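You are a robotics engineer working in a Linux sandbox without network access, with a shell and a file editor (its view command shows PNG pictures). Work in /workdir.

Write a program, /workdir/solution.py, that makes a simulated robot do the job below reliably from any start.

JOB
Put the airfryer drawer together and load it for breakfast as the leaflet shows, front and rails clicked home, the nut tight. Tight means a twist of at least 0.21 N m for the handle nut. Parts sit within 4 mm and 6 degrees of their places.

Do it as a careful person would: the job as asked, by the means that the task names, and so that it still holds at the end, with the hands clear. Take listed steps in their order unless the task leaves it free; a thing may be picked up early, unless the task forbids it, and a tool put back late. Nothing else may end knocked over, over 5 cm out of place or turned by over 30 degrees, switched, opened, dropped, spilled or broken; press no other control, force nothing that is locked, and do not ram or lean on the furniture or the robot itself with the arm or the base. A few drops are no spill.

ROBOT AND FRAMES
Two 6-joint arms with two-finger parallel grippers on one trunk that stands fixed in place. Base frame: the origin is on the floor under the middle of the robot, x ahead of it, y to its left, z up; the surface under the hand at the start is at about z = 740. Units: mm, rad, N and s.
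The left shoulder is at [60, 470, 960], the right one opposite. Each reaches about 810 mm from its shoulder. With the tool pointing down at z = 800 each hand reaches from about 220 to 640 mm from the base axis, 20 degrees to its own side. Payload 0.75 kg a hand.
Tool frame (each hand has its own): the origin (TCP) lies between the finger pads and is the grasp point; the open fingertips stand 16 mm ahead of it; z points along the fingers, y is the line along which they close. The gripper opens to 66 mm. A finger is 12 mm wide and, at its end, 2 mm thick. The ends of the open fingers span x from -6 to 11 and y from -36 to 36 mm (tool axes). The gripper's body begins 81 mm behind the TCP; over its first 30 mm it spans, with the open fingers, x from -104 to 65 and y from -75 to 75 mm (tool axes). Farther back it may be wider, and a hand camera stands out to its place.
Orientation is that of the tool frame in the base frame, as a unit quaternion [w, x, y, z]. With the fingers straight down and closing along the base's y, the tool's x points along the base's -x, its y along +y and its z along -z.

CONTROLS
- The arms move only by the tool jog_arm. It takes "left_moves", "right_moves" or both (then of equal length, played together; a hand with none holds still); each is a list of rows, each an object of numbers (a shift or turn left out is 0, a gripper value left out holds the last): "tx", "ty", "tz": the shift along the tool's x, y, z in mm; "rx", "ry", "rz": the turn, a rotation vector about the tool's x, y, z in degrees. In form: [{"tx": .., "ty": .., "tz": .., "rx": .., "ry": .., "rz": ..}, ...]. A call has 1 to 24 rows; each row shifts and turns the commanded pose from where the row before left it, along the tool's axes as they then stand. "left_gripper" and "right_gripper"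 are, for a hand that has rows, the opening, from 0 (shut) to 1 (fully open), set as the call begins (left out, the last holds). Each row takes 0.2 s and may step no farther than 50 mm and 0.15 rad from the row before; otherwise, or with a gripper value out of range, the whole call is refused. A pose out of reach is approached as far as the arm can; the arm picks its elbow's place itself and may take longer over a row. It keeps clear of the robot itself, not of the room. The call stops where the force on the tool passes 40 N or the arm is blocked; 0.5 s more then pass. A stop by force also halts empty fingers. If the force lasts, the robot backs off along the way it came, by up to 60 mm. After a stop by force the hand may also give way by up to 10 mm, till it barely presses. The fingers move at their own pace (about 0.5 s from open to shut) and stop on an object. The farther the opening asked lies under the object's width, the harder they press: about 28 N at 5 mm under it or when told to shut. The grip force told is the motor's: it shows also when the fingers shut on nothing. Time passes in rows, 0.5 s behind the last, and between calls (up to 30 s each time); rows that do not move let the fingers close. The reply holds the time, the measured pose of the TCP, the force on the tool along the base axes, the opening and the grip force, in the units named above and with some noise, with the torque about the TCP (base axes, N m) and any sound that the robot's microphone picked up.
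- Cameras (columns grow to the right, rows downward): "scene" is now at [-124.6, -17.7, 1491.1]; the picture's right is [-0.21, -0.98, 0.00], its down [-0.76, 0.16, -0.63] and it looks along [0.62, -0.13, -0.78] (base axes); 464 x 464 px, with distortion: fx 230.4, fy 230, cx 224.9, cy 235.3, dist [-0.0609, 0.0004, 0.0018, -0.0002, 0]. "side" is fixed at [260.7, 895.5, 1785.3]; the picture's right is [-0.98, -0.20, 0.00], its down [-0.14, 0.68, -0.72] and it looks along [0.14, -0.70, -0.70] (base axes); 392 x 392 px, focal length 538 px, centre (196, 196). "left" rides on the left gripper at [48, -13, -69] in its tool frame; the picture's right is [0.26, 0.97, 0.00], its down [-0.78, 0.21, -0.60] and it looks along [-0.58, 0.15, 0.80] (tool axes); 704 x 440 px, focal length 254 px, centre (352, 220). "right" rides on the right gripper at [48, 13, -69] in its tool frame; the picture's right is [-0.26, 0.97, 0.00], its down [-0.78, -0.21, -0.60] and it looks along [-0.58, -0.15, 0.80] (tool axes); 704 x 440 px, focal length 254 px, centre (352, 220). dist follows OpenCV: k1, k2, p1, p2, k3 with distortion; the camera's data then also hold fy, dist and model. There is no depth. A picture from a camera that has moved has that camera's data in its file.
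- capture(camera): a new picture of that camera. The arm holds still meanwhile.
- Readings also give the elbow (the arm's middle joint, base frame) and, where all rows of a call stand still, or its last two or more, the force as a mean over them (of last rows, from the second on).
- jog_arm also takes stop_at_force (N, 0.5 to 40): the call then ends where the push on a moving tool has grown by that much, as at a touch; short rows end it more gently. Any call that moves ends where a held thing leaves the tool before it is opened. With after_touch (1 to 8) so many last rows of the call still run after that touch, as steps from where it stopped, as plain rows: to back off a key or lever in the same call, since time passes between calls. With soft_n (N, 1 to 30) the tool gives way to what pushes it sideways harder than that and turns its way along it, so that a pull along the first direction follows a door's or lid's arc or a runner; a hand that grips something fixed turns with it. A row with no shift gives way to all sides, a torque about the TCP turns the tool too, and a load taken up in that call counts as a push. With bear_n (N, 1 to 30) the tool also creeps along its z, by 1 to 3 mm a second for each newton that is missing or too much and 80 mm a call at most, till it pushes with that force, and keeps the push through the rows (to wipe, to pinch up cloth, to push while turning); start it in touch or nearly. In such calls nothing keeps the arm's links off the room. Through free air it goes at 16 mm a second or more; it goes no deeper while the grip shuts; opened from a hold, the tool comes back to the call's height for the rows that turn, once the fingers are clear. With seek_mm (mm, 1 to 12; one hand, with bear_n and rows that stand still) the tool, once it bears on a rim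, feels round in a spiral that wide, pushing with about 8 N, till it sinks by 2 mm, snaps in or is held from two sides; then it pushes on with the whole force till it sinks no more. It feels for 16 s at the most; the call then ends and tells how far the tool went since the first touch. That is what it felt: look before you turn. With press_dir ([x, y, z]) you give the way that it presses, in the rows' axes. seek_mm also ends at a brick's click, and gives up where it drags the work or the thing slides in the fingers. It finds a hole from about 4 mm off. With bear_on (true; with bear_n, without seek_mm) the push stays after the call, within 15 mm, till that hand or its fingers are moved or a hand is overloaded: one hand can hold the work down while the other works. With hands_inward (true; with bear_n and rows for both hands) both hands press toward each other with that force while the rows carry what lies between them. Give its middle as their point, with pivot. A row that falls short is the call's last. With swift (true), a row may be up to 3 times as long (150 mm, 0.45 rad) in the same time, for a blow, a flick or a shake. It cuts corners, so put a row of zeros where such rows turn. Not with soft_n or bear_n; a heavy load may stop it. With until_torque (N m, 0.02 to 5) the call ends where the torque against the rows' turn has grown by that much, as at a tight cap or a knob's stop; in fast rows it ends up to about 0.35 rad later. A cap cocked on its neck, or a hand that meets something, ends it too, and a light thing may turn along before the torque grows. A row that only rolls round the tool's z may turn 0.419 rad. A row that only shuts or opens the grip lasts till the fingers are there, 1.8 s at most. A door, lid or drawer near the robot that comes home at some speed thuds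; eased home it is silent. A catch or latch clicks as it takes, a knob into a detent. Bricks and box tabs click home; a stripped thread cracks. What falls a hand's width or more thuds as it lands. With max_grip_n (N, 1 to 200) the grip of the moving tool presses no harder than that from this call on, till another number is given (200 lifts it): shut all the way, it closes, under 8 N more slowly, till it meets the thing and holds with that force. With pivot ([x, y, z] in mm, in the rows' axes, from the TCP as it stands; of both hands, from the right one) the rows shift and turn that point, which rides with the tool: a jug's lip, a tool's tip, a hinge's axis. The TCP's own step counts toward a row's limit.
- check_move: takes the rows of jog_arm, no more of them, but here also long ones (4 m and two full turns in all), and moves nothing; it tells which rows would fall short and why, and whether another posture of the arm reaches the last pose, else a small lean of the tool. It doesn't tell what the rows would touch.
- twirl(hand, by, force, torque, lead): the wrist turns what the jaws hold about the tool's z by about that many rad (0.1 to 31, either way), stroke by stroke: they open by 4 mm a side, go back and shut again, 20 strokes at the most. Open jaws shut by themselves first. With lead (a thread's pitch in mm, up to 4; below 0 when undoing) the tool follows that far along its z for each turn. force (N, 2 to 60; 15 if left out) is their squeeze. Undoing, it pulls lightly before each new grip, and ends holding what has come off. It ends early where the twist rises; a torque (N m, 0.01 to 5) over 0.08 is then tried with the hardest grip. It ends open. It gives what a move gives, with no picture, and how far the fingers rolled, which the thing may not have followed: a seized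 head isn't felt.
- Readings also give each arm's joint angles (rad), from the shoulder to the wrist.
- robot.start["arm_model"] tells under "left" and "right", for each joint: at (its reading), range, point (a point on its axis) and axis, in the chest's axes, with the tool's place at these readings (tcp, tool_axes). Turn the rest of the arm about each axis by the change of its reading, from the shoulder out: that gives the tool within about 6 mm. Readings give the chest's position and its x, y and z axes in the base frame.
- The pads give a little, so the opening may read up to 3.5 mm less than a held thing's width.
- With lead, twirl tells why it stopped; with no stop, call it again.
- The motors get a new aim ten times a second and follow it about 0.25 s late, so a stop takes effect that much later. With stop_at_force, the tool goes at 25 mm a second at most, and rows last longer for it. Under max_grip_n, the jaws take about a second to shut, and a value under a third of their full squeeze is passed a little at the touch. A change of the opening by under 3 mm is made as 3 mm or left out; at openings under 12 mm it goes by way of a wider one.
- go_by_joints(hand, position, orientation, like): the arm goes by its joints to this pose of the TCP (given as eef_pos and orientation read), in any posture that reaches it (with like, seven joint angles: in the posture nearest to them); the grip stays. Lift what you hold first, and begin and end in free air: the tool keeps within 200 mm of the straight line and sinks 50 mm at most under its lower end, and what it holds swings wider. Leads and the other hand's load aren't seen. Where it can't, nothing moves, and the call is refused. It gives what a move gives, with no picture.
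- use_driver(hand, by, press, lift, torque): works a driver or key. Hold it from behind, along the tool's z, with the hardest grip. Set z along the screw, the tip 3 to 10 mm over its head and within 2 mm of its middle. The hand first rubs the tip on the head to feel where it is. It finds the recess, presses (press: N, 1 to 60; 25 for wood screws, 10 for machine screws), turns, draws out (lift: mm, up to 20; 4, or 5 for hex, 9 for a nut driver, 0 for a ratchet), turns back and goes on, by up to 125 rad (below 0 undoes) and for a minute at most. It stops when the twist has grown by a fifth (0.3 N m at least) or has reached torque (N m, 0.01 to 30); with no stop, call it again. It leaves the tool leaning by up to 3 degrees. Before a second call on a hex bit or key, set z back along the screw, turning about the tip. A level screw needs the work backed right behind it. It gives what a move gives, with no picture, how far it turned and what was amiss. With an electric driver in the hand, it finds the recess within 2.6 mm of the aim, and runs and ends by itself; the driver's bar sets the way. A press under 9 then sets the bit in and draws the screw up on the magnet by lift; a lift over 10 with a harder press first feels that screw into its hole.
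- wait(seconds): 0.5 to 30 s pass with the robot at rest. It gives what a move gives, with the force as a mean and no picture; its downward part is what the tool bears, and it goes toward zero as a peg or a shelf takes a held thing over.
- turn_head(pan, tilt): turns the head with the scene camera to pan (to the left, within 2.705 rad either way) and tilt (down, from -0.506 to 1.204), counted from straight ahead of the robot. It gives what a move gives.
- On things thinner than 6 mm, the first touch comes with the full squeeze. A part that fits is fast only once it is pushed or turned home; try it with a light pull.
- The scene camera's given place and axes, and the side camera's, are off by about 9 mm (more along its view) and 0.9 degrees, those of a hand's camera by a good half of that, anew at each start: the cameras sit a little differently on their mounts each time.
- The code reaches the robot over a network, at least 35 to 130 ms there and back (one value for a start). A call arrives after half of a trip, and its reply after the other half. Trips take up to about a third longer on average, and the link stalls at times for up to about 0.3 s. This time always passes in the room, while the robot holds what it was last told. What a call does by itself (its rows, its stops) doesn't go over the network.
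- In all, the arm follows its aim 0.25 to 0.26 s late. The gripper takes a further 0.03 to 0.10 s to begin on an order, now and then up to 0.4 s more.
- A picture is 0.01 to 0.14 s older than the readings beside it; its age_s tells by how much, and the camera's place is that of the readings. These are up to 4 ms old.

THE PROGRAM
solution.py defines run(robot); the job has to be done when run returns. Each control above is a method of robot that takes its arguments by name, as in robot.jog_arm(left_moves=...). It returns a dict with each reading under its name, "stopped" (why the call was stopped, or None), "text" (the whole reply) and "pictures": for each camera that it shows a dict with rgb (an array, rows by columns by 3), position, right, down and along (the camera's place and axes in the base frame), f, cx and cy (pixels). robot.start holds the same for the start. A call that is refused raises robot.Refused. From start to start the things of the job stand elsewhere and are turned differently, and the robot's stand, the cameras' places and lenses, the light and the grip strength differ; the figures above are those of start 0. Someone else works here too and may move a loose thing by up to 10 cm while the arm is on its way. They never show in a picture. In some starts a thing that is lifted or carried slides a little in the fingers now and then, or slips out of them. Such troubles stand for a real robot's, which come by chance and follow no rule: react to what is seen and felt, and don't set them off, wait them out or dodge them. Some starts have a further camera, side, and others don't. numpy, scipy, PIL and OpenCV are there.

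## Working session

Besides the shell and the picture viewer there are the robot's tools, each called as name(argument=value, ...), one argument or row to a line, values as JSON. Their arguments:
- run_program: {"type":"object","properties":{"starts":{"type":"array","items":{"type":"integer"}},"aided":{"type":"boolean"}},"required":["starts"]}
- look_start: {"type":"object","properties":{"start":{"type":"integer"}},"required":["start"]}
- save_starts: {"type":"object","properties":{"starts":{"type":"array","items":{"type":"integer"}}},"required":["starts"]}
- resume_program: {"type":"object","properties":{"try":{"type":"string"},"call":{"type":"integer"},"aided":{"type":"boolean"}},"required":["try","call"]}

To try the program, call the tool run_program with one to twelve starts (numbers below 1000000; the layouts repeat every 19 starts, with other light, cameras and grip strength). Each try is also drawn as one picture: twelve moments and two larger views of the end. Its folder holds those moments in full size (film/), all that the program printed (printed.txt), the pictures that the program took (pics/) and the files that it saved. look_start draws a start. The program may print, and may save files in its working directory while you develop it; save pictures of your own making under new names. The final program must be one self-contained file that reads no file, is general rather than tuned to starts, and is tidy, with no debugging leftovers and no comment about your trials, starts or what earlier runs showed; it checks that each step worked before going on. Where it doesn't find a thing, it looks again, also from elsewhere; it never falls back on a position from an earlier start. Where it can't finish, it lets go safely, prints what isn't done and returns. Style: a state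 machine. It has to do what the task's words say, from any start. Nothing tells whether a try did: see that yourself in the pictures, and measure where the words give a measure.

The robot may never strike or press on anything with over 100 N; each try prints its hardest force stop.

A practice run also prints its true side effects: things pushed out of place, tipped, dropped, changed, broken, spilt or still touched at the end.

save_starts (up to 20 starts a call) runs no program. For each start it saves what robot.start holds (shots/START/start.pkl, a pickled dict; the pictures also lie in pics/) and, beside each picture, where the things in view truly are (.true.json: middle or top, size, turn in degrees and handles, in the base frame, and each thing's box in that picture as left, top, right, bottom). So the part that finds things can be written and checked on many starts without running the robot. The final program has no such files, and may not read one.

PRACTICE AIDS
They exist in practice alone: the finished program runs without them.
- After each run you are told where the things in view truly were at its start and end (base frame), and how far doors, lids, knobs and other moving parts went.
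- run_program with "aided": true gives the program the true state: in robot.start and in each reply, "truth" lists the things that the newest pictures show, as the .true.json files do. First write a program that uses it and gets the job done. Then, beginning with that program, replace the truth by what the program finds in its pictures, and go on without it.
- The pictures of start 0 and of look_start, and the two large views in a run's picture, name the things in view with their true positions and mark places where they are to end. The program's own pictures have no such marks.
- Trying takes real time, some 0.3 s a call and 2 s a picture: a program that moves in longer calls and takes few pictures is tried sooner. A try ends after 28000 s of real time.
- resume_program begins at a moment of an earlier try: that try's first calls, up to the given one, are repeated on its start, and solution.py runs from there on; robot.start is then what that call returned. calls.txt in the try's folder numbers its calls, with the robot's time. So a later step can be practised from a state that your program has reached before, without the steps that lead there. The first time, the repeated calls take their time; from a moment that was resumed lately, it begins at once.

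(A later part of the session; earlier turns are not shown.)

resume_program(
  try="017_start0",
  call=157,
  aided=true,
)

```text
start 0: the program ran to its end; ended at 639 s after 195 calls; force stops 0; side effects: none; picture: runs/020_start0/film.png
truly, at the start (base frame, mm): fryer pan middle [495.0, -111.0, 789.0], turned -90.0 degrees; drawer handle middle [365.0, -280.0, 757.0], turned -90.0 degrees; crisper plate middle [535.0, 117.0, 773.0], turned -19.0 degrees; teal egg mould middle [280.0, 211.0, 768.0], turned -127.0 degrees; orange egg mould middle [352.0, 76.0, 768.0], turned -170.0 degrees; orange egg mould middle [360.0, 167.0, 768.0], turned 88.0 degrees; teal egg mould middle [411.0, 311.0, 768.0], turned 70.0 degrees; sausage spit middle [436.0, -404.0, 763.0], turned -90.0 degrees; sausage spit middle [436.0, -444.0, 763.0], turned -90.0 degrees; sausage spit middle [436.0, -484.0, 763.0], turned -90.0 degrees; sausage spit middle [436.0, -524.0, 763.0], turned -90.0 degrees; drawer front middle [500.0, -304.0, 790.0], turned -90.0 degrees; handle nut middle [308.0, -280.0, 755.0], turned -90.0 degrees; notched rail middle [365.0, -100.0, 761.0], turned -90.0 degrees; notched rail middle [322.0, -116.0, 753.0], turned 82.0 degrees; white kitchen board middle [440.0, -120.0, 755.0], turned -90.0 degrees
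truly, at the end (base frame, mm): fryer pan middle [494.0, -115.0, 789.0], turned -91.0 degrees; drawer handle middle [490.0, -272.0, 811.0], turned -94.0 degrees; crisper plate middle [535.0, 117.0, 773.0], turned -19.0 degrees; teal egg mould middle [280.0, 211.0, 768.0], turned -127.0 degrees; orange egg mould middle [352.0, 76.0, 768.0], turned -170.0 degrees; orange egg mould middle [360.0, 167.0, 768.0], turned 88.0 degrees; teal egg mould middle [411.0, 311.0, 768.0], turned 70.0 degrees; sausage spit middle [436.0, -404.0, 763.0], turned -90.0 degrees; sausage spit middle [436.0, -444.0, 763.0], turned -90.0 degrees; sausage spit middle [436.0, -484.0, 763.0], turned -90.0 degrees; sausage spit middle [436.0, -524.0, 763.0], turned -90.0 degrees; drawer front middle [491.0, -225.0, 800.0], turned -91.0 degrees; handle nut middle [491.0, -237.0, 829.0], turned -167.0 degrees; notched rail middle [365.0, -100.0, 761.0], turned -90.0 degrees; notched rail middle [322.0, -116.0, 753.0], turned 82.0 degrees; white kitchen board middle [440.0, -120.0, 755.0], turned -90.0 degrees
[-3.5  0.3  2.2] rot[-0.8  2.6 10.1]
[-0.9  1.7  5. ] rot[ -0.6   0.2 -13.9]
0 [0.04, 0.16, 0.11] 28.0 13.6 [495.0, -111.0, 789.0]-90 [494.0, -268.0, 810.0]-90 [495.0, -233.0, 834.0]-63 [-0.2  0.1  4.5] rot[ -1.    0.2 -13.5] 69.4
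1 [0.08, 0.1, 0.09] 27.6 14.2 [495.0, -111.0, 789.0]-90 [493.0, -268.0, 810.0]-90 [494.0, -233.0, 834.0]-90 [2.  0.3 1.1] rot[ -0.4   0.3 -13.3] 69.5
2 [0.07, 0.12, 0.09] 27.6 13.4 [494.0, -112.0, 789.0]-91 [492.0, -268.0, 810.0]-90 [493.0, -233.0, 834.0]-118 [ 1.9 -0.1  0.5] rot[ -0.4   0.1 -14. ] 69.4
5 [0.14, -0.06, 0.11] 28.0 13.4 [494.0, -113.0, 789.0]-91 [491.0, -269.0, 810.0]-90 [492.0, -234.0, 834.0]157 [ 0.2 -0.8 -0.2] rot[ -0.2  -0.1 -14. ] 69.2
11 [0.01, 0.08, 0.15] 28.3 12.8 [494.0, -113.0, 789.0]-91 [491.0, -269.0, 810.0]-90 [493.0, -234.0, 834.0]-8 [ 0.6 -0.8 -0.9] rot[ -0.2  -0.1 -14.1] 68.9
17 [0.07, 0.01, 0.1] 28.0 13.6 [494.0, -113.0, 789.0]-91 [490.0, -269.0, 810.0]-91 [492.0, -235.0, 833.0]-173 [ 0.9 -0.2 -0.6] rot[ -0.3   0.2 -13.5] 68.5
23 [0.1, -0.22, 0.13] 28.3 13.7 [493.0, -114.0, 789.0]-91 [489.0, -270.0, 810.0]-91 [490.0, -235.0, 833.0]21 [ 1.2 -0.6 -1.2] rot[ -0.4   0.2 -14.1] 67.8
29 [-0.08, 0.19, 0.13] 28.0 13.3 [493.0, -114.0, 789.0]-91 [489.0, -270.0, 810.0]-91 [490.0, -235.0, 832.0]-144 [ 1.  -1.1 -0.2] rot[  0.2  -0.2 -13.7] 67.2
35 [0.02, -0.09, 0.12] 28.3 13.5 [493.0, -114.0, 789.0]-91 [488.0, -271.0, 810.0]-92 [490.0, -236.0, 832.0]49 [ 0.4 -0.8 -0.3] rot[ -0.1  -0.3 -14.2] 67.1
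41 [0.13, -0.16, 0.12] 28.0 13.5 [493.0, -115.0, 789.0]-91 [488.0, -271.0, 810.0]-92 [490.0, -236.0, 831.0]-115 [ 1.1 -0.5 -0.7] rot[  0.   -0.1 -13.6] 66.5
47 [-0.16, 0.09, 0.15] 28.3 13.1 [493.0, -115.0, 789.0]-91 [489.0, -271.0, 810.0]-91 [491.0, -236.0, 831.0]80 [ 0.2 -1.1 -1. ] rot[  0.2  -0.3 -13.4] 66.0
53 [0.04, 0.3, 0.06] 28.0 13.4 [493.0, -115.0, 789.0]-91 [489.0, -271.0, 810.0]-93 [490.0, -236.0, 830.0]-84 [ 0.6 -0.7 -1.2] rot[  0.1  -0.1 -13.9] 65.5
59 [-0.08, 0.2, 0.16] 28.3 13.8 [493.0, -115.0, 789.0]-91 [489.0, -272.0, 811.0]-93 [490.0, -237.0, 830.0]111 [ 0.2 -0.7 -1. ] rot[  0.    0.1 -13.4] 65.3
65 [0.0, 0.0, 0.08] 28.0 13.2 [494.0, -115.0, 789.0]-91 [490.0, -272.0, 811.0]-94 [491.0, -237.0, 829.0]-56 [ 0.  -1.1 -1.2] rot[  0.5  -0.  -13.5] 65.0
== turned after call 352, clock 639.1
```

```bash
cd /workdir; ls; wc -l src/*.py dev/*.py; ls runs
```

```text
dev
pics
runs
shots
solution.py
src
start0
view
    98 src/a_geom.py
   136 src/b_shape.py
   134 src/c_parts.py
   159 src/d_arm.py
   158 src/e_world.py
   221 src/f_sight.py
    94 src/g_world.py
   282 src/h_find.py
   140 src/i_move.py
    63 src/j_grasp.py
    91 src/k_hands.py
     7 dev/build.py
    22 dev/col.py
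     7 dev/crop.py
    22 dev/det0.py
    27 dev/det1.py
   102 dev/ex.py
    21 dev/fin0.py
    71 dev/fin1.py
    84 dev/fit0.py
    10 dev/fit1.py
    17 dev/kin0.py
    32 dev/kin1.py
    27 dev/kin2.py
    13 dev/kin3.py
    13 dev/leaf.py
    56 dev/lib.py
    39 dev/ov0.py
    10 dev/plot.py
    23 dev/servo0.py
    23 dev/servo1.py
    10 dev/servo2.py
    49 dev/shapes0.py
    12 dev/sheet.py
     9 dev/show.py
    18 dev/t_collect.py
    10 dev/t_front.py
    13 dev/t_handle.py
    74 dev/t_log.py
    19 dev/t_nut.py
    12 dev/t_servo.py
     5 dev/tmp.py
  2433 total
002_start0
003_start0
004_start0
005_start0
006_start0
006_start1
006_start2
006_start3
006_start4
006_start5
006_start6
006_start7
007_start0
007_start1
008_start1
008_start2
008_start3
009_start1
010_start100
010_start101
010_start102
010_start103
010_start104
010_start105
010_start106
010_start107
010_start108
010_start109
011_start114
012_start133
012_start135
012_start136
012_start138
012_start140
012_start141
012_start143
012_start144
012_start148
012_start149
012_start150
013_start0
014_start0
015_start0
016_start0
017_start0
018_start0
019_start0
020_start0
```

```bash
cd /workdir; cat src/a_geom.py src/b_shape.py src/c_parts.py
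```

```text
import itertools

import cv2
import numpy as np
from scipy.spatial import ConvexHull
from scipy.spatial.transform import Rotation

DEG = np.pi / 180
EX, EY, UP = np.eye(3)


# ---------------------------------------------------------------- poses

def rot(v):
    """Rotation matrix of a rotation vector."""
    return cv2.Rodrigues(np.asarray(v, float))[0]


def rotvec(R):
    """Rotation vector of a rotation matrix."""
    v = np.array([R[2, 1] - R[1, 2], R[0, 2] - R[2, 0], R[1, 0] - R[0, 1]]) / 2
    s, c = np.linalg.norm(v), (np.trace(R) - 1) / 2
    if s < 1e-5 and c < 0:
        return cv2.Rodrigues(np.ascontiguousarray(R))[0].ravel()
    return v * (np.arctan2(s, c) / s) if s > 1e-12 else v


def rx(a):
    c, s = np.cos(a), np.sin(a)
    return np.array([[1, 0, 0], [0, c, -s], [0, s, c]])


def ry(a):
    c, s = np.cos(a), np.sin(a)
    return np.array([[c, 0, s], [0, 1, 0], [-s, 0, c]])


def rz(a):
    c, s = np.cos(a), np.sin(a)
    return np.array([[c, -s, 0], [s, c, 0], [0, 0, 1]])


def pose(p=(0, 0, 0), R=np.eye(3)):
    T = np.eye(4)
    T[:3, :3], T[:3, 3] = R, p
    return T


def inv(T):
    return pose(-T[:3, :3].T @ T[:3, 3], T[:3, :3].T)


def apply(T, points):
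    return np.asarray(points, float) @ T[:3, :3].T + T[:3, 3]


def nudge(T, d):
    """T shifted by d[:3] and turned about its own origin by d[3:], both along the base's axes."""
    return pose(T[:3, 3] + d[:3], rot(d[3:]) @ T[:3, :3])


def between(A, B):
    """The nudge that takes A to B."""
    return np.r_[B[:3, 3] - A[:3, 3], rotvec(B[:3, :3] @ A[:3, :3].T)]


def skew(v):
    return np.array([[0, -v[2], v[1]], [v[2], 0, -v[0]], [-v[1], v[0], 0]])


def unit(v):
    v = np.asarray(v, float)
    return v / np.maximum(np.linalg.norm(v, axis=-1, keepdims=True), 1e-12)


def wrap(a, period=2 * np.pi):
    return (a + period / 2) % period - period / 2


def yaw_of(T):
    return np.arctan2(T[1, 0], T[0, 0])


def square_up(M):
    """The rotation matrix nearest to M."""
    U, _, V = np.linalg.svd(M)
    return U @ V


def from_quaternion(q):
    q = unit(q)
    return np.eye(3) + 2 * q[0] * skew(q[1:]) + 2 * skew(q[1:]) @ skew(q[1:])


def to_quaternion(R):
    v = rotvec(R)
    a = np.linalg.norm(v)
    return [float(x) for x in (np.cos(a / 2), *(unit(v) * np.sin(a / 2)))]
# ---------------------------------------------------------------- shapes

def box(x0, x1, y0, y1, z0, z1):
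    return np.array(list(itertools.product((x0, x1), (y0, y1), (z0, z1))), float)


def ring(r, z, x=0., y=0., n=28):
    a = np.arange(n) * 2 * np.pi / n
    return np.c_[x + r * np.cos(a), y + r * np.sin(a), np.full(n, float(z))]


def lathe(*steps, x=0., y=0., n=28):
    return np.vstack([ring(r, z, x, y, n) for r, z in steps])


def round_rectangle(a, b, r, z, n=5):
    t = np.linspace(0, np.pi / 2, n)
    return np.vstack([np.c_[sx * (a - r) + r * np.cos(t + k * np.pi / 2), sy * (b - r) + r * np.sin(t + k * np.pi / 2),
                            np.full(n, float(z))] for k, (sx, sy) in enumerate(((1, 1), (-1, 1), (-1, -1), (1, -1)))])


def rectangle(x0, x1, y0, y1, z):
    return np.array([(x0, y0, z), (x1, y0, z), (x1, y1, z), (x0, y1, z)], float)


def planes_of(points):
    eq = ConvexHull(points).equations
    return eq[np.unique(np.round(eq, 4), axis=0, return_index=True)[1]]


def hull_edges(points):
    """The edges of a convex solid: two ends and the normals of two faces."""
    points = np.asarray(points, float)
    hull = ConvexHull(points)
    for f, (corners, beside) in enumerate(zip(hull.simplices, hull.neighbors)):
        for k, g in enumerate(beside):
            n1, n2 = hull.equations[f, :3], hull.equations[g, :3]
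            if g > f and n1 @ n2 < .99999:
                yield (*points[np.sort(np.delete(corners, k))], n1, n2)


class Shape:
    """A part as convex solids that hide what lies behind them, and as edges sampled in points.

    Each sample has the normals of its two faces, and a tone: -1 where the part is darker than what
    lies beyond the edge, 1 where it is lighter, 0 where either may be."""

    def __init__(self, step=3.):
        self.step, self.solids, self.corners, self.skin, self.rows, self.views = step, [], [], [], [], {}

    def _sample(self, a, b, n1, n2, sharp, tone, weight):
        length = np.linalg.norm(b - a)
        n = max(1, int(round(length / self.step)))
        for k in range(n):
            self.rows.append(np.r_[a + (b - a) * (k + .5) / n, (b - a) / length, n1, n2, sharp, tone, weight, length / n])

    def block(self, points):
        """A convex solid whose edges aren't looked for."""
        self.solids.append(planes_of(points))
        self.corners.append(np.asarray(points, float))
        self.skin += [np.linspace(a, b, int(np.linalg.norm(b - a) / self.step) + 2) for a, b, _, _ in hull_edges(points)]
        return self

    def outline(self, points, tone=0, crease=.5, weight=1.):
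        """The edges of a convex solid that hides nothing."""
        for a, b, n1, n2 in hull_edges(points):
            self._sample(a, b, n1, n2, crease * (n1 @ n2 < .6), tone, weight)
        return self

    def solid(self, points, **how):
        return self.block(points).outline(points, **how)

    def mark(self, loop, normal=UP, tone=0, weight=1.):
        """A convex loop on a face: a hole's rim or a patch of another colour."""
        loop, normal = np.asarray(loop, float), np.asarray(normal, float)
        for a, b in zip(loop, np.roll(loop, -1, 0)):
            out = unit(np.cross(b - a, normal))
            out *= np.sign(out @ (a - loop.mean(0)))
            self._sample(a, b, normal, out, -1, tone, weight)
        return self

    def done(self):
        rows = np.array(self.rows).reshape(-1, 16)
        buried = np.zeros(len(rows), bool)
        for eq in self.solids:
            for own, other in ((rows[:, 6:9], rows[:, 9:12]), (rows[:, 9:12], rows[:, 6:9])):
                beyond = rows[:, :3] + .6 * unit(other - own * np.sum(own * other, 1, keepdims=True)) - .03 * own
                depth = (beyond @ eq[:, :3].T + eq[:, 3]).max(1)
                flush = (depth < 0) & (((beyond + .15 * own) @ eq[:, :3].T + eq[:, 3]).max(1) > 0)
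                buried |= flush & (rows[:, 12] >= 0)
            buried |= (rows[:, :3] @ eq[:, :3].T + eq[:, 3]).max(1) < -.1
        rows = rows[~buried]
        self.point, self.along, self.n1, self.n2 = (rows[:, k:k + 3] for k in (0, 3, 6, 9))
        self.sharp, self.tone, self.weight, self.length = rows[:, 12:].T
        self.balls = [(c.mean(0), np.linalg.norm(c - c.mean(0), axis=1).max()) for c in self.corners]
        self.all, skin = np.vstack(self.corners), np.vstack(self.skin)
        self.skin = skin[np.unique(np.round(skin / (.6 * self.step)), axis=0, return_index=True)[1]]
        self.low, self.high = self.all.min(0), self.all.max(0)
        self.centre = (self.low + self.high) / 2
        self.radius = np.linalg.norm(self.all - self.centre, axis=1).max()
        return self

    def hides(self, eye, points, margin=-.25):
        """Which points lie behind this shape as seen from eye (all in the shape's frame)."""
        hidden = np.zeros(len(points), bool)
        ray = points - eye
        way = unit(ray)
        for eq, (centre, radius) in zip(self.solids, self.balls):
            near = np.flatnonzero(np.linalg.norm(np.cross(way, centre - eye), axis=1) < radius + abs(margin))
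            if len(near):
                start, slope = eq[:, :3] @ eye + eq[:, 3] - margin, ray[near] @ eq[:, :3].T
                t = -start / np.where(np.abs(slope) < 1e-9, 1e-9, slope)
                enter = np.where(slope <= -1e-9, t, 0).max(1)
                leave = np.where(slope > -1e-9, t, 1).min(1)
                hidden[near] |= np.maximum(enter, 0) < np.minimum(leave, 1)
        return hidden

    def distance(self, points):
        """About how far points (in the shape's frame) lie outside it."""
        return np.min([(points @ eq[:, :3].T + eq[:, 3]).max(1) for eq in self.solids], axis=0)


def gap(a, A, b, B, enough=30.):
    """About how far two shapes at the poses A and B are apart, or at least enough."""
    least = enough
    if np.linalg.norm(apply(A, a.centre) - apply(B, b.centre)) < a.radius + b.radius + enough:
        for one, other, T in ((a, b, inv(B) @ A), (b, a, inv(A) @ B)):
            points = apply(T, one.skin)
            points = points[np.all((points > other.low - least) & (points < other.high + least), 1)]
            if len(points):
                least = min(least, other.distance(points).min())
    return least


def least_gap(bodies, others, enough):
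    return min(gap(*one, *other, enough) for one in bodies for other in others)
# ---------------------------------------------------------------- the parts, each with its origin at its foot

TABLE_TOP, BOARD_TOP = 740., 748.
BOARD_HALF = np.array([450., 165.])
RACK_MIDDLE, RACK_HALF, RACK_RISE = np.array([345., -4.]), np.array([83., 40.]), 4.


def pan_shape():
    s = Shape(4.).outline(np.vstack([round_rectangle(95 - k, 80 - k, 11.5 - k, z)
                                     for k, z in ((7, 0), (2.1, 2.1), (0, 7), (0, 77.6))]), tone=-1)
    for k in (1, -1):
        s.block(box(-86.5, 86.5, k * 79.5, k * 77.5, 3, 77.6)).block(box(k * 94.5, k * 92.5, -71.5, 71.5, 3, 77.6))
        s.solid(box(105.5, 109.5, k * 28.2, k * 51.8, 9.8, 35.4))
        for j in (1, -1):
            s.block([(j * x, k * y, z) for x, y in ((94.5, 71.5), (91.5, 76.5), (86.5, 79.5), (86.5, 77.5), (92.5, 71.5))
                     for z in (3, 77.6)])
            s.block(box(j * 81.2, j * 84.6, k * 77, k * 80, 77.6, 83))
    return s.block(box(-92.5, 92.5, -77.5, 77.5, 2, 3)).solid(box(93, 118, -62, 62, 0, 9.8), tone=-1).done()


def front_shape():
    s = Shape(4.).solid(box(-9.8, 9.8, -85, 85, 0, 84), tone=-1).solid(box(9, 37.5, -13.5, 13.5, 22.5, 44), tone=-1)
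    s.solid(lathe((2.8, 44), (2.8, 74), x=26.4, n=12), crease=0)
    return s.mark([(10, y, z) for y, z in ((-80, 72), (80, 72), (80, 79), (-80, 79))], (1, 0, 0), tone=1).done()


def handle_shape():
    shaft = np.vstack([round_rectangle(12.2 - k, 8.9 - k, 5 - k, x, n=4)[:, [2, 0, 1]] + [0, 0, 8.9]
                       for x, k in ((20, 0), (81, 0), (84.5, 1.5), (86, 4.7))])
    s = Shape(3.).solid(box(-14, 20.7, -14, 14, 0, 17.8), tone=-1).solid(shaft, tone=-1, crease=0)
    s.mark(ring(3.7, 17.8, n=12), tone=-1).mark(ring(3.7, 0, n=12), -UP, tone=-1)
    return s.mark(rectangle(30.7, 78.7, -8, 8, 18), tone=-1).done()


def nut_shape():
    s = Shape(3.).solid(lathe((14.7, 0), (14.7, 14.7)))
    return s.mark(ring(3.2, 14.7, n=12), tone=-1).mark(ring(3.2, 0, n=12), -UP, tone=-1).done()


def plate_shape():
    s = Shape(4.).solid(box(-88, 88, -73, 73, 12, 15)).solid(box(-3.9, 3.9, -14.6, 14.6, 15, 50), tone=-1)
    for i, j in itertools.product((1, -1), repeat=2):
        s.mark(ring(21.7, 15, 45 * i, 36 * j)).block(box(78 * i, 82 * i, 63 * j, 67 * j, 0, 12))
    return s.done()


def mould_shape():
    return Shape(3.).solid(lathe((18.8, 0), (19, 22))).solid(lathe((19, 22), (24.1, 40))).done()


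def rail_shape():
    s = Shape(3.).solid(box(-80, 80, -5.5, 5.5, 0, 16))
    for a, b in zip((None, -60, -20, 20, 60), (-60, -20, 20, 60, None)):
        side = [(-80, 16), (-80, 26)] if a is None else [(a + 3, 16), (a + 3, 21), (a + 7, 26)]
        side += [(80, 16), (80, 26)] if b is None else [(b - 3, 16), (b - 3, 21), (b - 7, 26)]
        s.solid([(x, y, z) for x, z in side for y in (-1.9, 1.9)])
    return s.done()


def spit_shape():
    """Unlike the other parts, a spit has its origin on its axis, which is y."""
    def along_y(*steps, n):
        return lathe(*steps, n=n)[:, [0, 2, 1]]
    s = Shape(4.).solid(along_y((5, -60), (9, -57.5), (11, -53), (11, 53), (9, 57.5), (5, 60), n=20), crease=0)
    return s.solid(along_y((1.7, -87), (1.7, 104), n=8)).solid(along_y((4, -103.5), (4, -87), n=12), tone=-1).done()


def board_shape():
    """The board, with its origin on its top, and the two bars of the rack for the spits."""
    s = Shape(10.).solid(box(-450, 450, -165, 165, -8, 0), crease=0)
    return s.block(box(262, 428, -84, -74, 0, 23)).block(box(262, 428, 66, 76, 0, 23)).done()


def finger_shape(k):
    """The finger on the side k of the tool's y, with the grip shut."""
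    def section(z, x0, x1, inner, outer):
        return [(x, k * y, z) for x in (x0, x1) for y in (inner, outer)]
    s = Shape().block(section(16, -3.4, 6.4, 0, 1.8) + section(-28, -19, 15.3, 4.3, 21))
    s.block(section(-28, -19, 15.3, 4.3, 21) + section(-40, -24, 21, 5, 32) + section(-81, -32, 24, 7, 42))
    return s.done()


def wrist_shape():
    s = Shape(10.).block(box(-104, 65, -75, 75, -111, -81)).block(box(-50, 50, -55, 55, -230, -111))
    return s.block(box(32, 66, -30, 30, -85, -62)).done()


FINGERS = {k: finger_shape(k) for k in (1, -1)}
WRIST = wrist_shape()
FOREARM_SHAPE = Shape(25.).block(box(-38, 38, -38, 38, -30, 320)).done()

# Straight edges of a finger as its camera sees them: two ends, and the way from the dark side to the light one.
FINGER_EDGES = np.array([[(6.4, .05, 16), (-3.4, .05, 16), (0, 0, 1)],
                         [(-4.02, .21, 14), (-19.67, 4.48, -30), (-1, 0, 0)],
                         [(6.86, 2.66, 14), (14.69, 19.72, -25), (1, 0, 0)],
                         [(.78, 2.21, -5), (6.51, 4.86, -33), (1, 0, 0)],
                         [(-1.05, 2.24, -5), (-9.85, 4.59, -30), (-1, 0, 0)]])


class Kind:
    """What is known beforehand of a kind of part.

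    spots are points inside it, which have its colour in any picture; rests are the turns in which it can lie on a
    top, each with the period of its look about the vertical (0 where it is round)."""

    def __init__(self, name, shape, spots=(), rests=(), middle=None):
        self.name, self.shape, self.spots = name, shape, np.array(spots, float).reshape(-1, 3)
        self.middle = shape.centre if middle is None else np.array(middle, float)
        self.rests = []
        for R, period in rests:
            foot = R @ self.middle * [1, 1, 0] + UP * (shape.all @ R[2]).min()
            self.rests.append((pose(-foot, R), period * DEG))
        period = self.rests[0][1] if rests else 2 * np.pi
        self.twins = [pose(R=rz(a)) for a in np.arange(0, 6.28, period or np.pi / 18)]

    def alike(self, A, B, within=3.):
        """Whether two poses put the part in about the same place."""
        ends = self.shape.centre + np.eye(3) * self.shape.radius / 3
        return min(np.linalg.norm(apply(A @ twin, ends) - apply(B, ends), axis=1).max() for twin in self.twins) < within


UPRIGHT = np.eye(3)
KINDS = {kind.name: kind for kind in (
    Kind('board', board_shape()),
    Kind('pan', pan_shape(), [(x, y, 30) for x in (-70, 0, 70) for y in (-55, 0, 55)], [(UPRIGHT, 360)], (0, 0, 30)),
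    Kind('front', front_shape(), [(0, y, z) for y in (-65, 0, 65) for z in (15, 55)],
                  [(UPRIGHT, 360), (ry(-90 * DEG), 360)], (0, 0, 42)),
    Kind('handle', handle_shape(), [(x, 0, 9) for x in (12, 25, 45, 65, 78)], [(UPRIGHT, 360)]),
    Kind('nut', nut_shape(), [(x, y, 9) for x in (-7, 7) for y in (-7, 7)], [(UPRIGHT, 0)]),
    Kind('plate', plate_shape(), [(0, y, z) for y in (-7, 7) for z in (28, 40)], [(UPRIGHT, 180)]),
    Kind('mould', mould_shape(), [(x, y, z) for x, y, z in ((0, 0, 8), (12, 0, 30), (-12, 0, 30), (0, 12, 30), (0, -12, 30))],
                  [(UPRIGHT, 0)]),
    Kind('rail', rail_shape(), [(x, 0, 9) for x in (-70, -35, 0, 35, 70)], [(UPRIGHT, 180), (rx(90 * DEG), 360)]),
    Kind('spit', spit_shape(), [(0, y, 0) for y in (-48, -24, 0, 24, 48)], [(UPRIGHT, 360)]))}
```

```bash
cd /workdir; cat src/d_arm.py src/e_world.py
```

```text
# ---------------------------------------------------------------- an arm: kinematics and friction

UPPER_ARM, FOREARM, HAND = np.array([59.55, 0., 300.]), 300., 199.8
JOINT_LOW = np.array([-3., -1.75, .1, -2.6, .12, -3.])
JOINT_HIGH = np.array([3., 1.18, 3.05, 2.6, 2.15, 3.])
DOWN = np.diag([-1., 1., -1.])
OPEN = 66.


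class Trouble(Exception):
    """A step didn't go as planned."""


class Arm:
    """One arm, in the terms of its own readings. Its moves allow for the sag and the friction of its joints."""

    def __init__(self, rig, side):
        self.rig, self.side = rig, side
        self.sign = 1 if side == 'right' else -1
        self.shoulder = np.array([60., -470. * self.sign, 960.])
        self.q, self.width, self.aim, self.bias, self.in_step = None, OPEN, None, np.zeros(6), False

    def chain(self, q):
        """The tool's pose, and the axis of each joint with a point on it."""
        R0 = rz(q[0])
        R1 = R0 @ ry(q[1])
        R2 = R1 @ ry(q[2])
        R3 = R2 @ rz(q[3])
        R4 = R3 @ ry(q[4])
        elbow = self.shoulder + R1 @ UPPER_ARM
        wrist = elbow + R2[:, 2] * FOREARM
        return (pose(wrist + R4[:, 2] * HAND, R4 @ rz(q[5])),
                np.array([UP, R0[:, 1], R0[:, 1], R2[:, 2], R3[:, 1], R4[:, 2]]),
                np.array([self.shoulder, self.shoulder, elbow, wrist, wrist, wrist]))

    def forward(self, q):
        return self.chain(q)[0]

    def forearm(self, T):
        q = self.solve(T)
        return pose(self.shoulder + rz(q[0]) @ ry(q[1]) @ UPPER_ARM, rz(q[0]) @ ry(q[1] + q[2]))

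    def stretch(self, T):
        """How far the wrist is from the shoulder with the tool at T."""
        return np.linalg.norm(T[:3, 3] - T[:3, 2] * HAND - self.shoulder)

    def solve(self, T, near=None):
        """The joint angles that put the tool at T; the rolls may pass their limits to stay near the given angles."""
        w = T[:3, 3] - T[:3, 2] * HAND - self.shoulder
        upper, offset = np.linalg.norm(UPPER_ARM), np.arctan2(UPPER_ARM[0], UPPER_ARM[2])
        bend = np.arccos(np.clip((w @ w - upper ** 2 - FOREARM ** 2) / (2 * upper * FOREARM), -1, 1))
        q0, q2 = np.arctan2(w[1], w[0]), bend + offset
        q1 = (np.arctan2(np.hypot(w[0], w[1]), w[2]) - offset
              - np.arctan2(FOREARM * np.sin(bend), upper + FOREARM * np.cos(bend)))
        M = (rz(q0) @ ry(q1 + q2)).T @ T[:3, :3]
        q = np.array([q0, q1, q2, np.arctan2(M[1, 2], M[0, 2]), np.arccos(np.clip(M[2, 2], -1, 1)),
                      np.arctan2(M[2, 1], -M[2, 0])])
        return q if near is None else near + wrap(q - near)

    def reaches(self, T, q, spare=0.):
        return self.stretch(T) < 598 - spare and np.all(q > JOINT_LOW) and np.all(q < JOINT_HIGH)

    def read(self, reply):
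        self.see(pose(reply[self.side + '_eef_pos'], from_quaternion(reply[self.side + '_orientation'])))
        self.width = reply[self.side + '_grip_width']
        self.force = np.array(reply[self.side + '_wrist_force'])

    def see(self, T):
        self.q = self.solve(T)

    def slack(self, q):
        """How far each joint's aim lies from it in the middle of its friction, and the half width of that."""
        upper, fore, hand = np.sin(q[1] + .196), np.sin(q[1] + q[2]), np.hypot(*self.forward(q)[:2, 2])
        shoulder, elbow = 21.5 * upper + 6.5 * fore + 3.3 * hand, 9 * fore + 4 * hand
        return (np.array([0, -shoulder, -elbow, 0, -3, 0]) / 1000,
                np.array([4.5, 4.6 + .38 * abs(shoulder), 6, 2.3, 1.2, 4.5]) / 1000)

    def rows_to(self, aims):
        """The rows that take the command through these joint angles."""
        rows = []
        for aim in aims:
            whole = between(self.forward(self.aim), self.forward(aim))
            n = int(max(np.linalg.norm(whole[:3]) / 45, np.linalg.norm(whole[3:]) / .14)) + 1
            for q in np.linspace(self.aim, aim, n + 1)[1:]:
                step = inv(self.forward(self.aim)) @ self.forward(q)
                values = np.r_[step[:3, 3], rotvec(step[:3, :3]) / DEG]
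                rows.append(dict(zip(('tx', 'ty', 'tz', 'rx', 'ry', 'rz'), map(float, values))))
                self.aim = q
        return rows

    def jog(self, rows, **how):
        """Plays rows; tells why they were stopped, if they were."""
        for k in range(0, len(rows), 24):
            stopped = self.rig.call('jog_arm', **{self.side + '_moves': rows[k:k + 24]}, **how)['stopped']
            if stopped:
                self.lose_step()
                return stopped
        return None

    def follow(self, path, settle=False, **how):
        """Goes through the joint angles of path. With settle, the joints end in the middle of their friction."""
        lean, last, aims = np.zeros(6), self.q, []
        for q in path:
            lean = np.clip(lean + (q - last) / .002, -1, 1)
            sag, band = self.slack(q)
            aims.append(q + sag + self.bias + band * lean)
            last = q
        if settle:
            aims += [aims[-1], aims[-1], aims[-1] - band * lean * [1, 1, 1, 0, 0, 0]]
        start = self.q
        stopped = self.jog(self.rows_to(aims), **how)
        if not stopped:
            moved = np.abs(self.q - start) > .002
            self.bias += np.where(moved, .6, .3) * np.clip(path[-1] - self.q, -.03, .03) * [1, 1, 1, .5, .5, .5]
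        return stopped

    def lose_step(self):
        """A stop leaves the command at the measured pose."""
        self.aim, self.in_step = self.q, False

    def fall_in_step(self, q=None):
        """Gives the arm an absolute command, in free air."""
        q = self.q if q is None else q
        aim = q + self.slack(q)[0]
        T = self.forward(aim)
        like = np.insert(aim * [self.sign, 1, 1, self.sign, 1, self.sign], 2, 0)
        self.rig.call('go_by_joints', hand=self.side, position=T[:3, 3].tolist(),
                      orientation=to_quaternion(T[:3, :3]), like=like.tolist())
        self.aim, self.bias, self.in_step = aim, np.zeros(6), True

    def bear(self, force, way, rows=6, **how):
        """Lets the tool creep along a way in its own axes until it presses with force."""
        self.jog([{'tz': 0}] * rows, bear_n=force, press_dir=way.tolist(), **how)
        self.lose_step()

    def grip(self, width, squeeze=200.):
        self.jog([{'tz': 0}], **{self.side + '_gripper': float(np.clip(width / OPEN, 0, 1)), 'max_grip_n': squeeze})


class Rig:
    """The robot: both arms, and what its microphone has heard."""

    def __init__(self, robot):
        self.robot, self.heard = robot, ''
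        self.arms = {side: Arm(self, side) for side in ('left', 'right')}
        for arm in self.arms.values():
            arm.read(robot.start)
            arm.lose_step()

    def call(self, control, **arguments):
        try:
            reply = getattr(self.robot, control)(**arguments)
        except self.robot.Refused as refusal:
            raise Trouble(f'{control} was refused: {refusal}')
        for arm in self.arms.values():
            if arm.side + '_eef_pos' in reply:
                arm.read(reply)
        self.heard += str(reply.get('heard') or '')
        return reply
# ---------------------------------------------------------------- what is known: one Kalman filter over arms, cameras and parts

CENTRE = np.array([450., 0., 800.])


def spread(shift, turn):
    """Standard deviations of a nudge: mm and degrees, each as one number or three."""
    return np.r_[np.broadcast_to(shift, 3), np.broadcast_to(turn, 3) * DEG]


def hinged(sigma, lever):
    """The errors of a pose whose origin lies at lever from the point about which it may have turned."""
    return np.block([[np.eye(3), -skew(lever)], [np.zeros((3, 3)), np.eye(3)]]) * sigma


def twist(origin, R=np.eye(3)):
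    """Turns a nudge about origin, along the axes R, into the same motion about CENTRE along the base's axes."""
    return np.block([[R, skew(origin - CENTRE) @ R], [np.zeros((3, 3)), R]])


class Filter:
    """The errors of all frames as one vector, and its covariance."""

    def __init__(self):
        self.x, self.P = np.zeros(0), np.zeros((0, 0))

    def claim(self, sigma):
        n = len(self.x)
        self.x, self.P = np.pad(self.x, (0, len(sigma))), np.pad(self.P, (0, len(sigma)))
        block = slice(n, len(self.x))
        self.reset(block, sigma)
        return block

    def reset(self, block, sigma):
        self.x[block] = self.P[block] = self.P[:, block] = 0
        self.loosen(block, sigma)

    def loosen(self, block, sigma):
        """sigma holds standard deviations, or is a matrix with one independent error in each column."""
        self.P[block, block] += sigma @ sigma.T if np.ndim(sigma) == 2 else np.diag(np.square(sigma))

    def fade(self, block, keep, sigma):
        self.x[block] *= keep
        self.P[block] *= keep
        self.P[:, block] *= keep
        self.loosen(block, sigma * np.sqrt(1 - keep ** 2))


class Frame:
    """A pose that is fixed, within some error, in its parent's frame or else in the room."""

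    def __init__(self, known, T, sigma, parent=None):
        self.known, self.block = known, known.claim(sigma)
        self.nominal, self.parent = T, parent

    def put(self, T, sigma, parent=None):
        self.nominal, self.parent = T, parent
        self.known.reset(self.block, sigma)

    def loosen(self, sigma):
        self.known.loosen(self.block, sigma)

    @property
    def local(self):
        return nudge(self.nominal, self.known.x[self.block])

    @property
    def T(self):
        return self.parent.T @ self.local if self.parent else self.local

    def rides_on(self, other):
        return self.parent is other or (isinstance(self.parent, Frame) and self.parent.rides_on(other))

    @property
    def carried(self):
        return isinstance(self.parent, Hand) or (self.parent is not None and self.parent.carried)

    def motion(self):
        """How the frame moves about CENTRE with each entry of the filter's vector."""
        G = self.parent.motion() if self.parent else np.zeros((6, len(self.known.x)))
        G[:, self.block] += twist(self.T[:3, 3], self.parent.T[:3, :3] if self.parent else np.eye(3))
        return G


class Camera(Frame):
    white = np.full(3, 150.)


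class Hand:
    """Where an arm's tool truly is: its joints have offsets and give under their load, and a rest changes as it moves."""

    DRIFT = spread(2.2, .45)

    def __init__(self, known, arm):
        self.known, self.arm, self.last, self.held, self.parent = known, arm, arm.q, None, None
        self.offset = known.claim(np.array([1.2, 1.5, 1.5, 2.2, 2.2, 2.8]) * DEG)
        self.give = known.claim(np.array([.02, .5, .4, .3, .4, .2]) * DEG)
        self.drift = known.claim(self.DRIFT)
        right, down = [-.256 * arm.sign, .9667, 0], [-.7757, -.2054 * arm.sign, -.5967]
        self.mount = pose((47.8, 12.6 * arm.sign, -69.3), square_up(np.c_[right, down, np.cross(right, down)]))
        self.camera = Camera(known, self.mount, spread(5., .4), self)

    def load(self, q):
        """Each joint's load by the arm's weight, about 1 at the most."""
        T, axes, points = self.arm.chain(q)
        weight = apply(T, (-5, 0, -100))
        return np.sum(np.cross(weight - points, -UP) * axes, 1) / [500, 500, 400, 100, 100, 10]

    def error(self, q):
        return self.known.x[self.offset] + self.known.x[self.give] * self.load(q)

    def pose_at(self, q):
        return nudge(self.arm.forward(q + self.error(q)), self.known.x[self.drift])

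    def joints_for(self, T, near=None):
        """The readings at which the tool is truly at T."""
        q = self.arm.solve(nudge(T, -self.known.x[self.drift]), near)
        return q - self.error(q)

    @property
    def T(self):
        return self.pose_at(self.arm.q)

    def motion(self):
        T, axes, points = self.arm.chain(self.arm.q)
        G = np.zeros((6, len(self.known.x)))
        G[:, self.offset] = np.c_[np.cross(axes, CENTRE - points), axes].T
        G[:, self.give] = G[:, self.offset] * self.load(self.arm.q)
        G[:, self.drift] = twist(T[:3, 3])
        return G

    def catch_up(self, unsure=0.):
        """Forgets some of the changing error, by how far the joints have gone and by what else has happened."""
        gone = np.linalg.norm((self.arm.q - self.last) * [1, 1, 1, 1, 1, .5])
        self.known.fade(self.drift, np.exp(-gone ** 2 / 2 - gone / 12 - unsure - .003), self.DRIFT)
        self.last = self.arm.q

    def bodies(self, T=None, width=None):
        """The shapes of the hand and their poses."""
        T, width = self.T if T is None else T, self.arm.width if width is None else width
        return [(FINGERS[k], T @ pose((0, k * width / 2, 0))) for k in (1, -1)] + [(WRIST, T), (FOREARM_SHAPE, self.arm.forearm(T))]


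class Thing(Frame):
    """A part, or the board."""

    def __init__(self, known, kind, colour):
        super().__init__(known, np.eye(4), np.zeros(6))
        self.kind, self.colour, self.shape, self.found = KINDS[kind], colour, KINDS[kind].shape, False
        self.name, self.best = f'{colour} {kind}' if kind == 'mould' else kind, None

    @property
    def middle(self):
        return apply(self.T, self.kind.middle)

    def put(self, T, sigma, parent=None):
        super().put(T, sigma, parent)
        self.found = True
```

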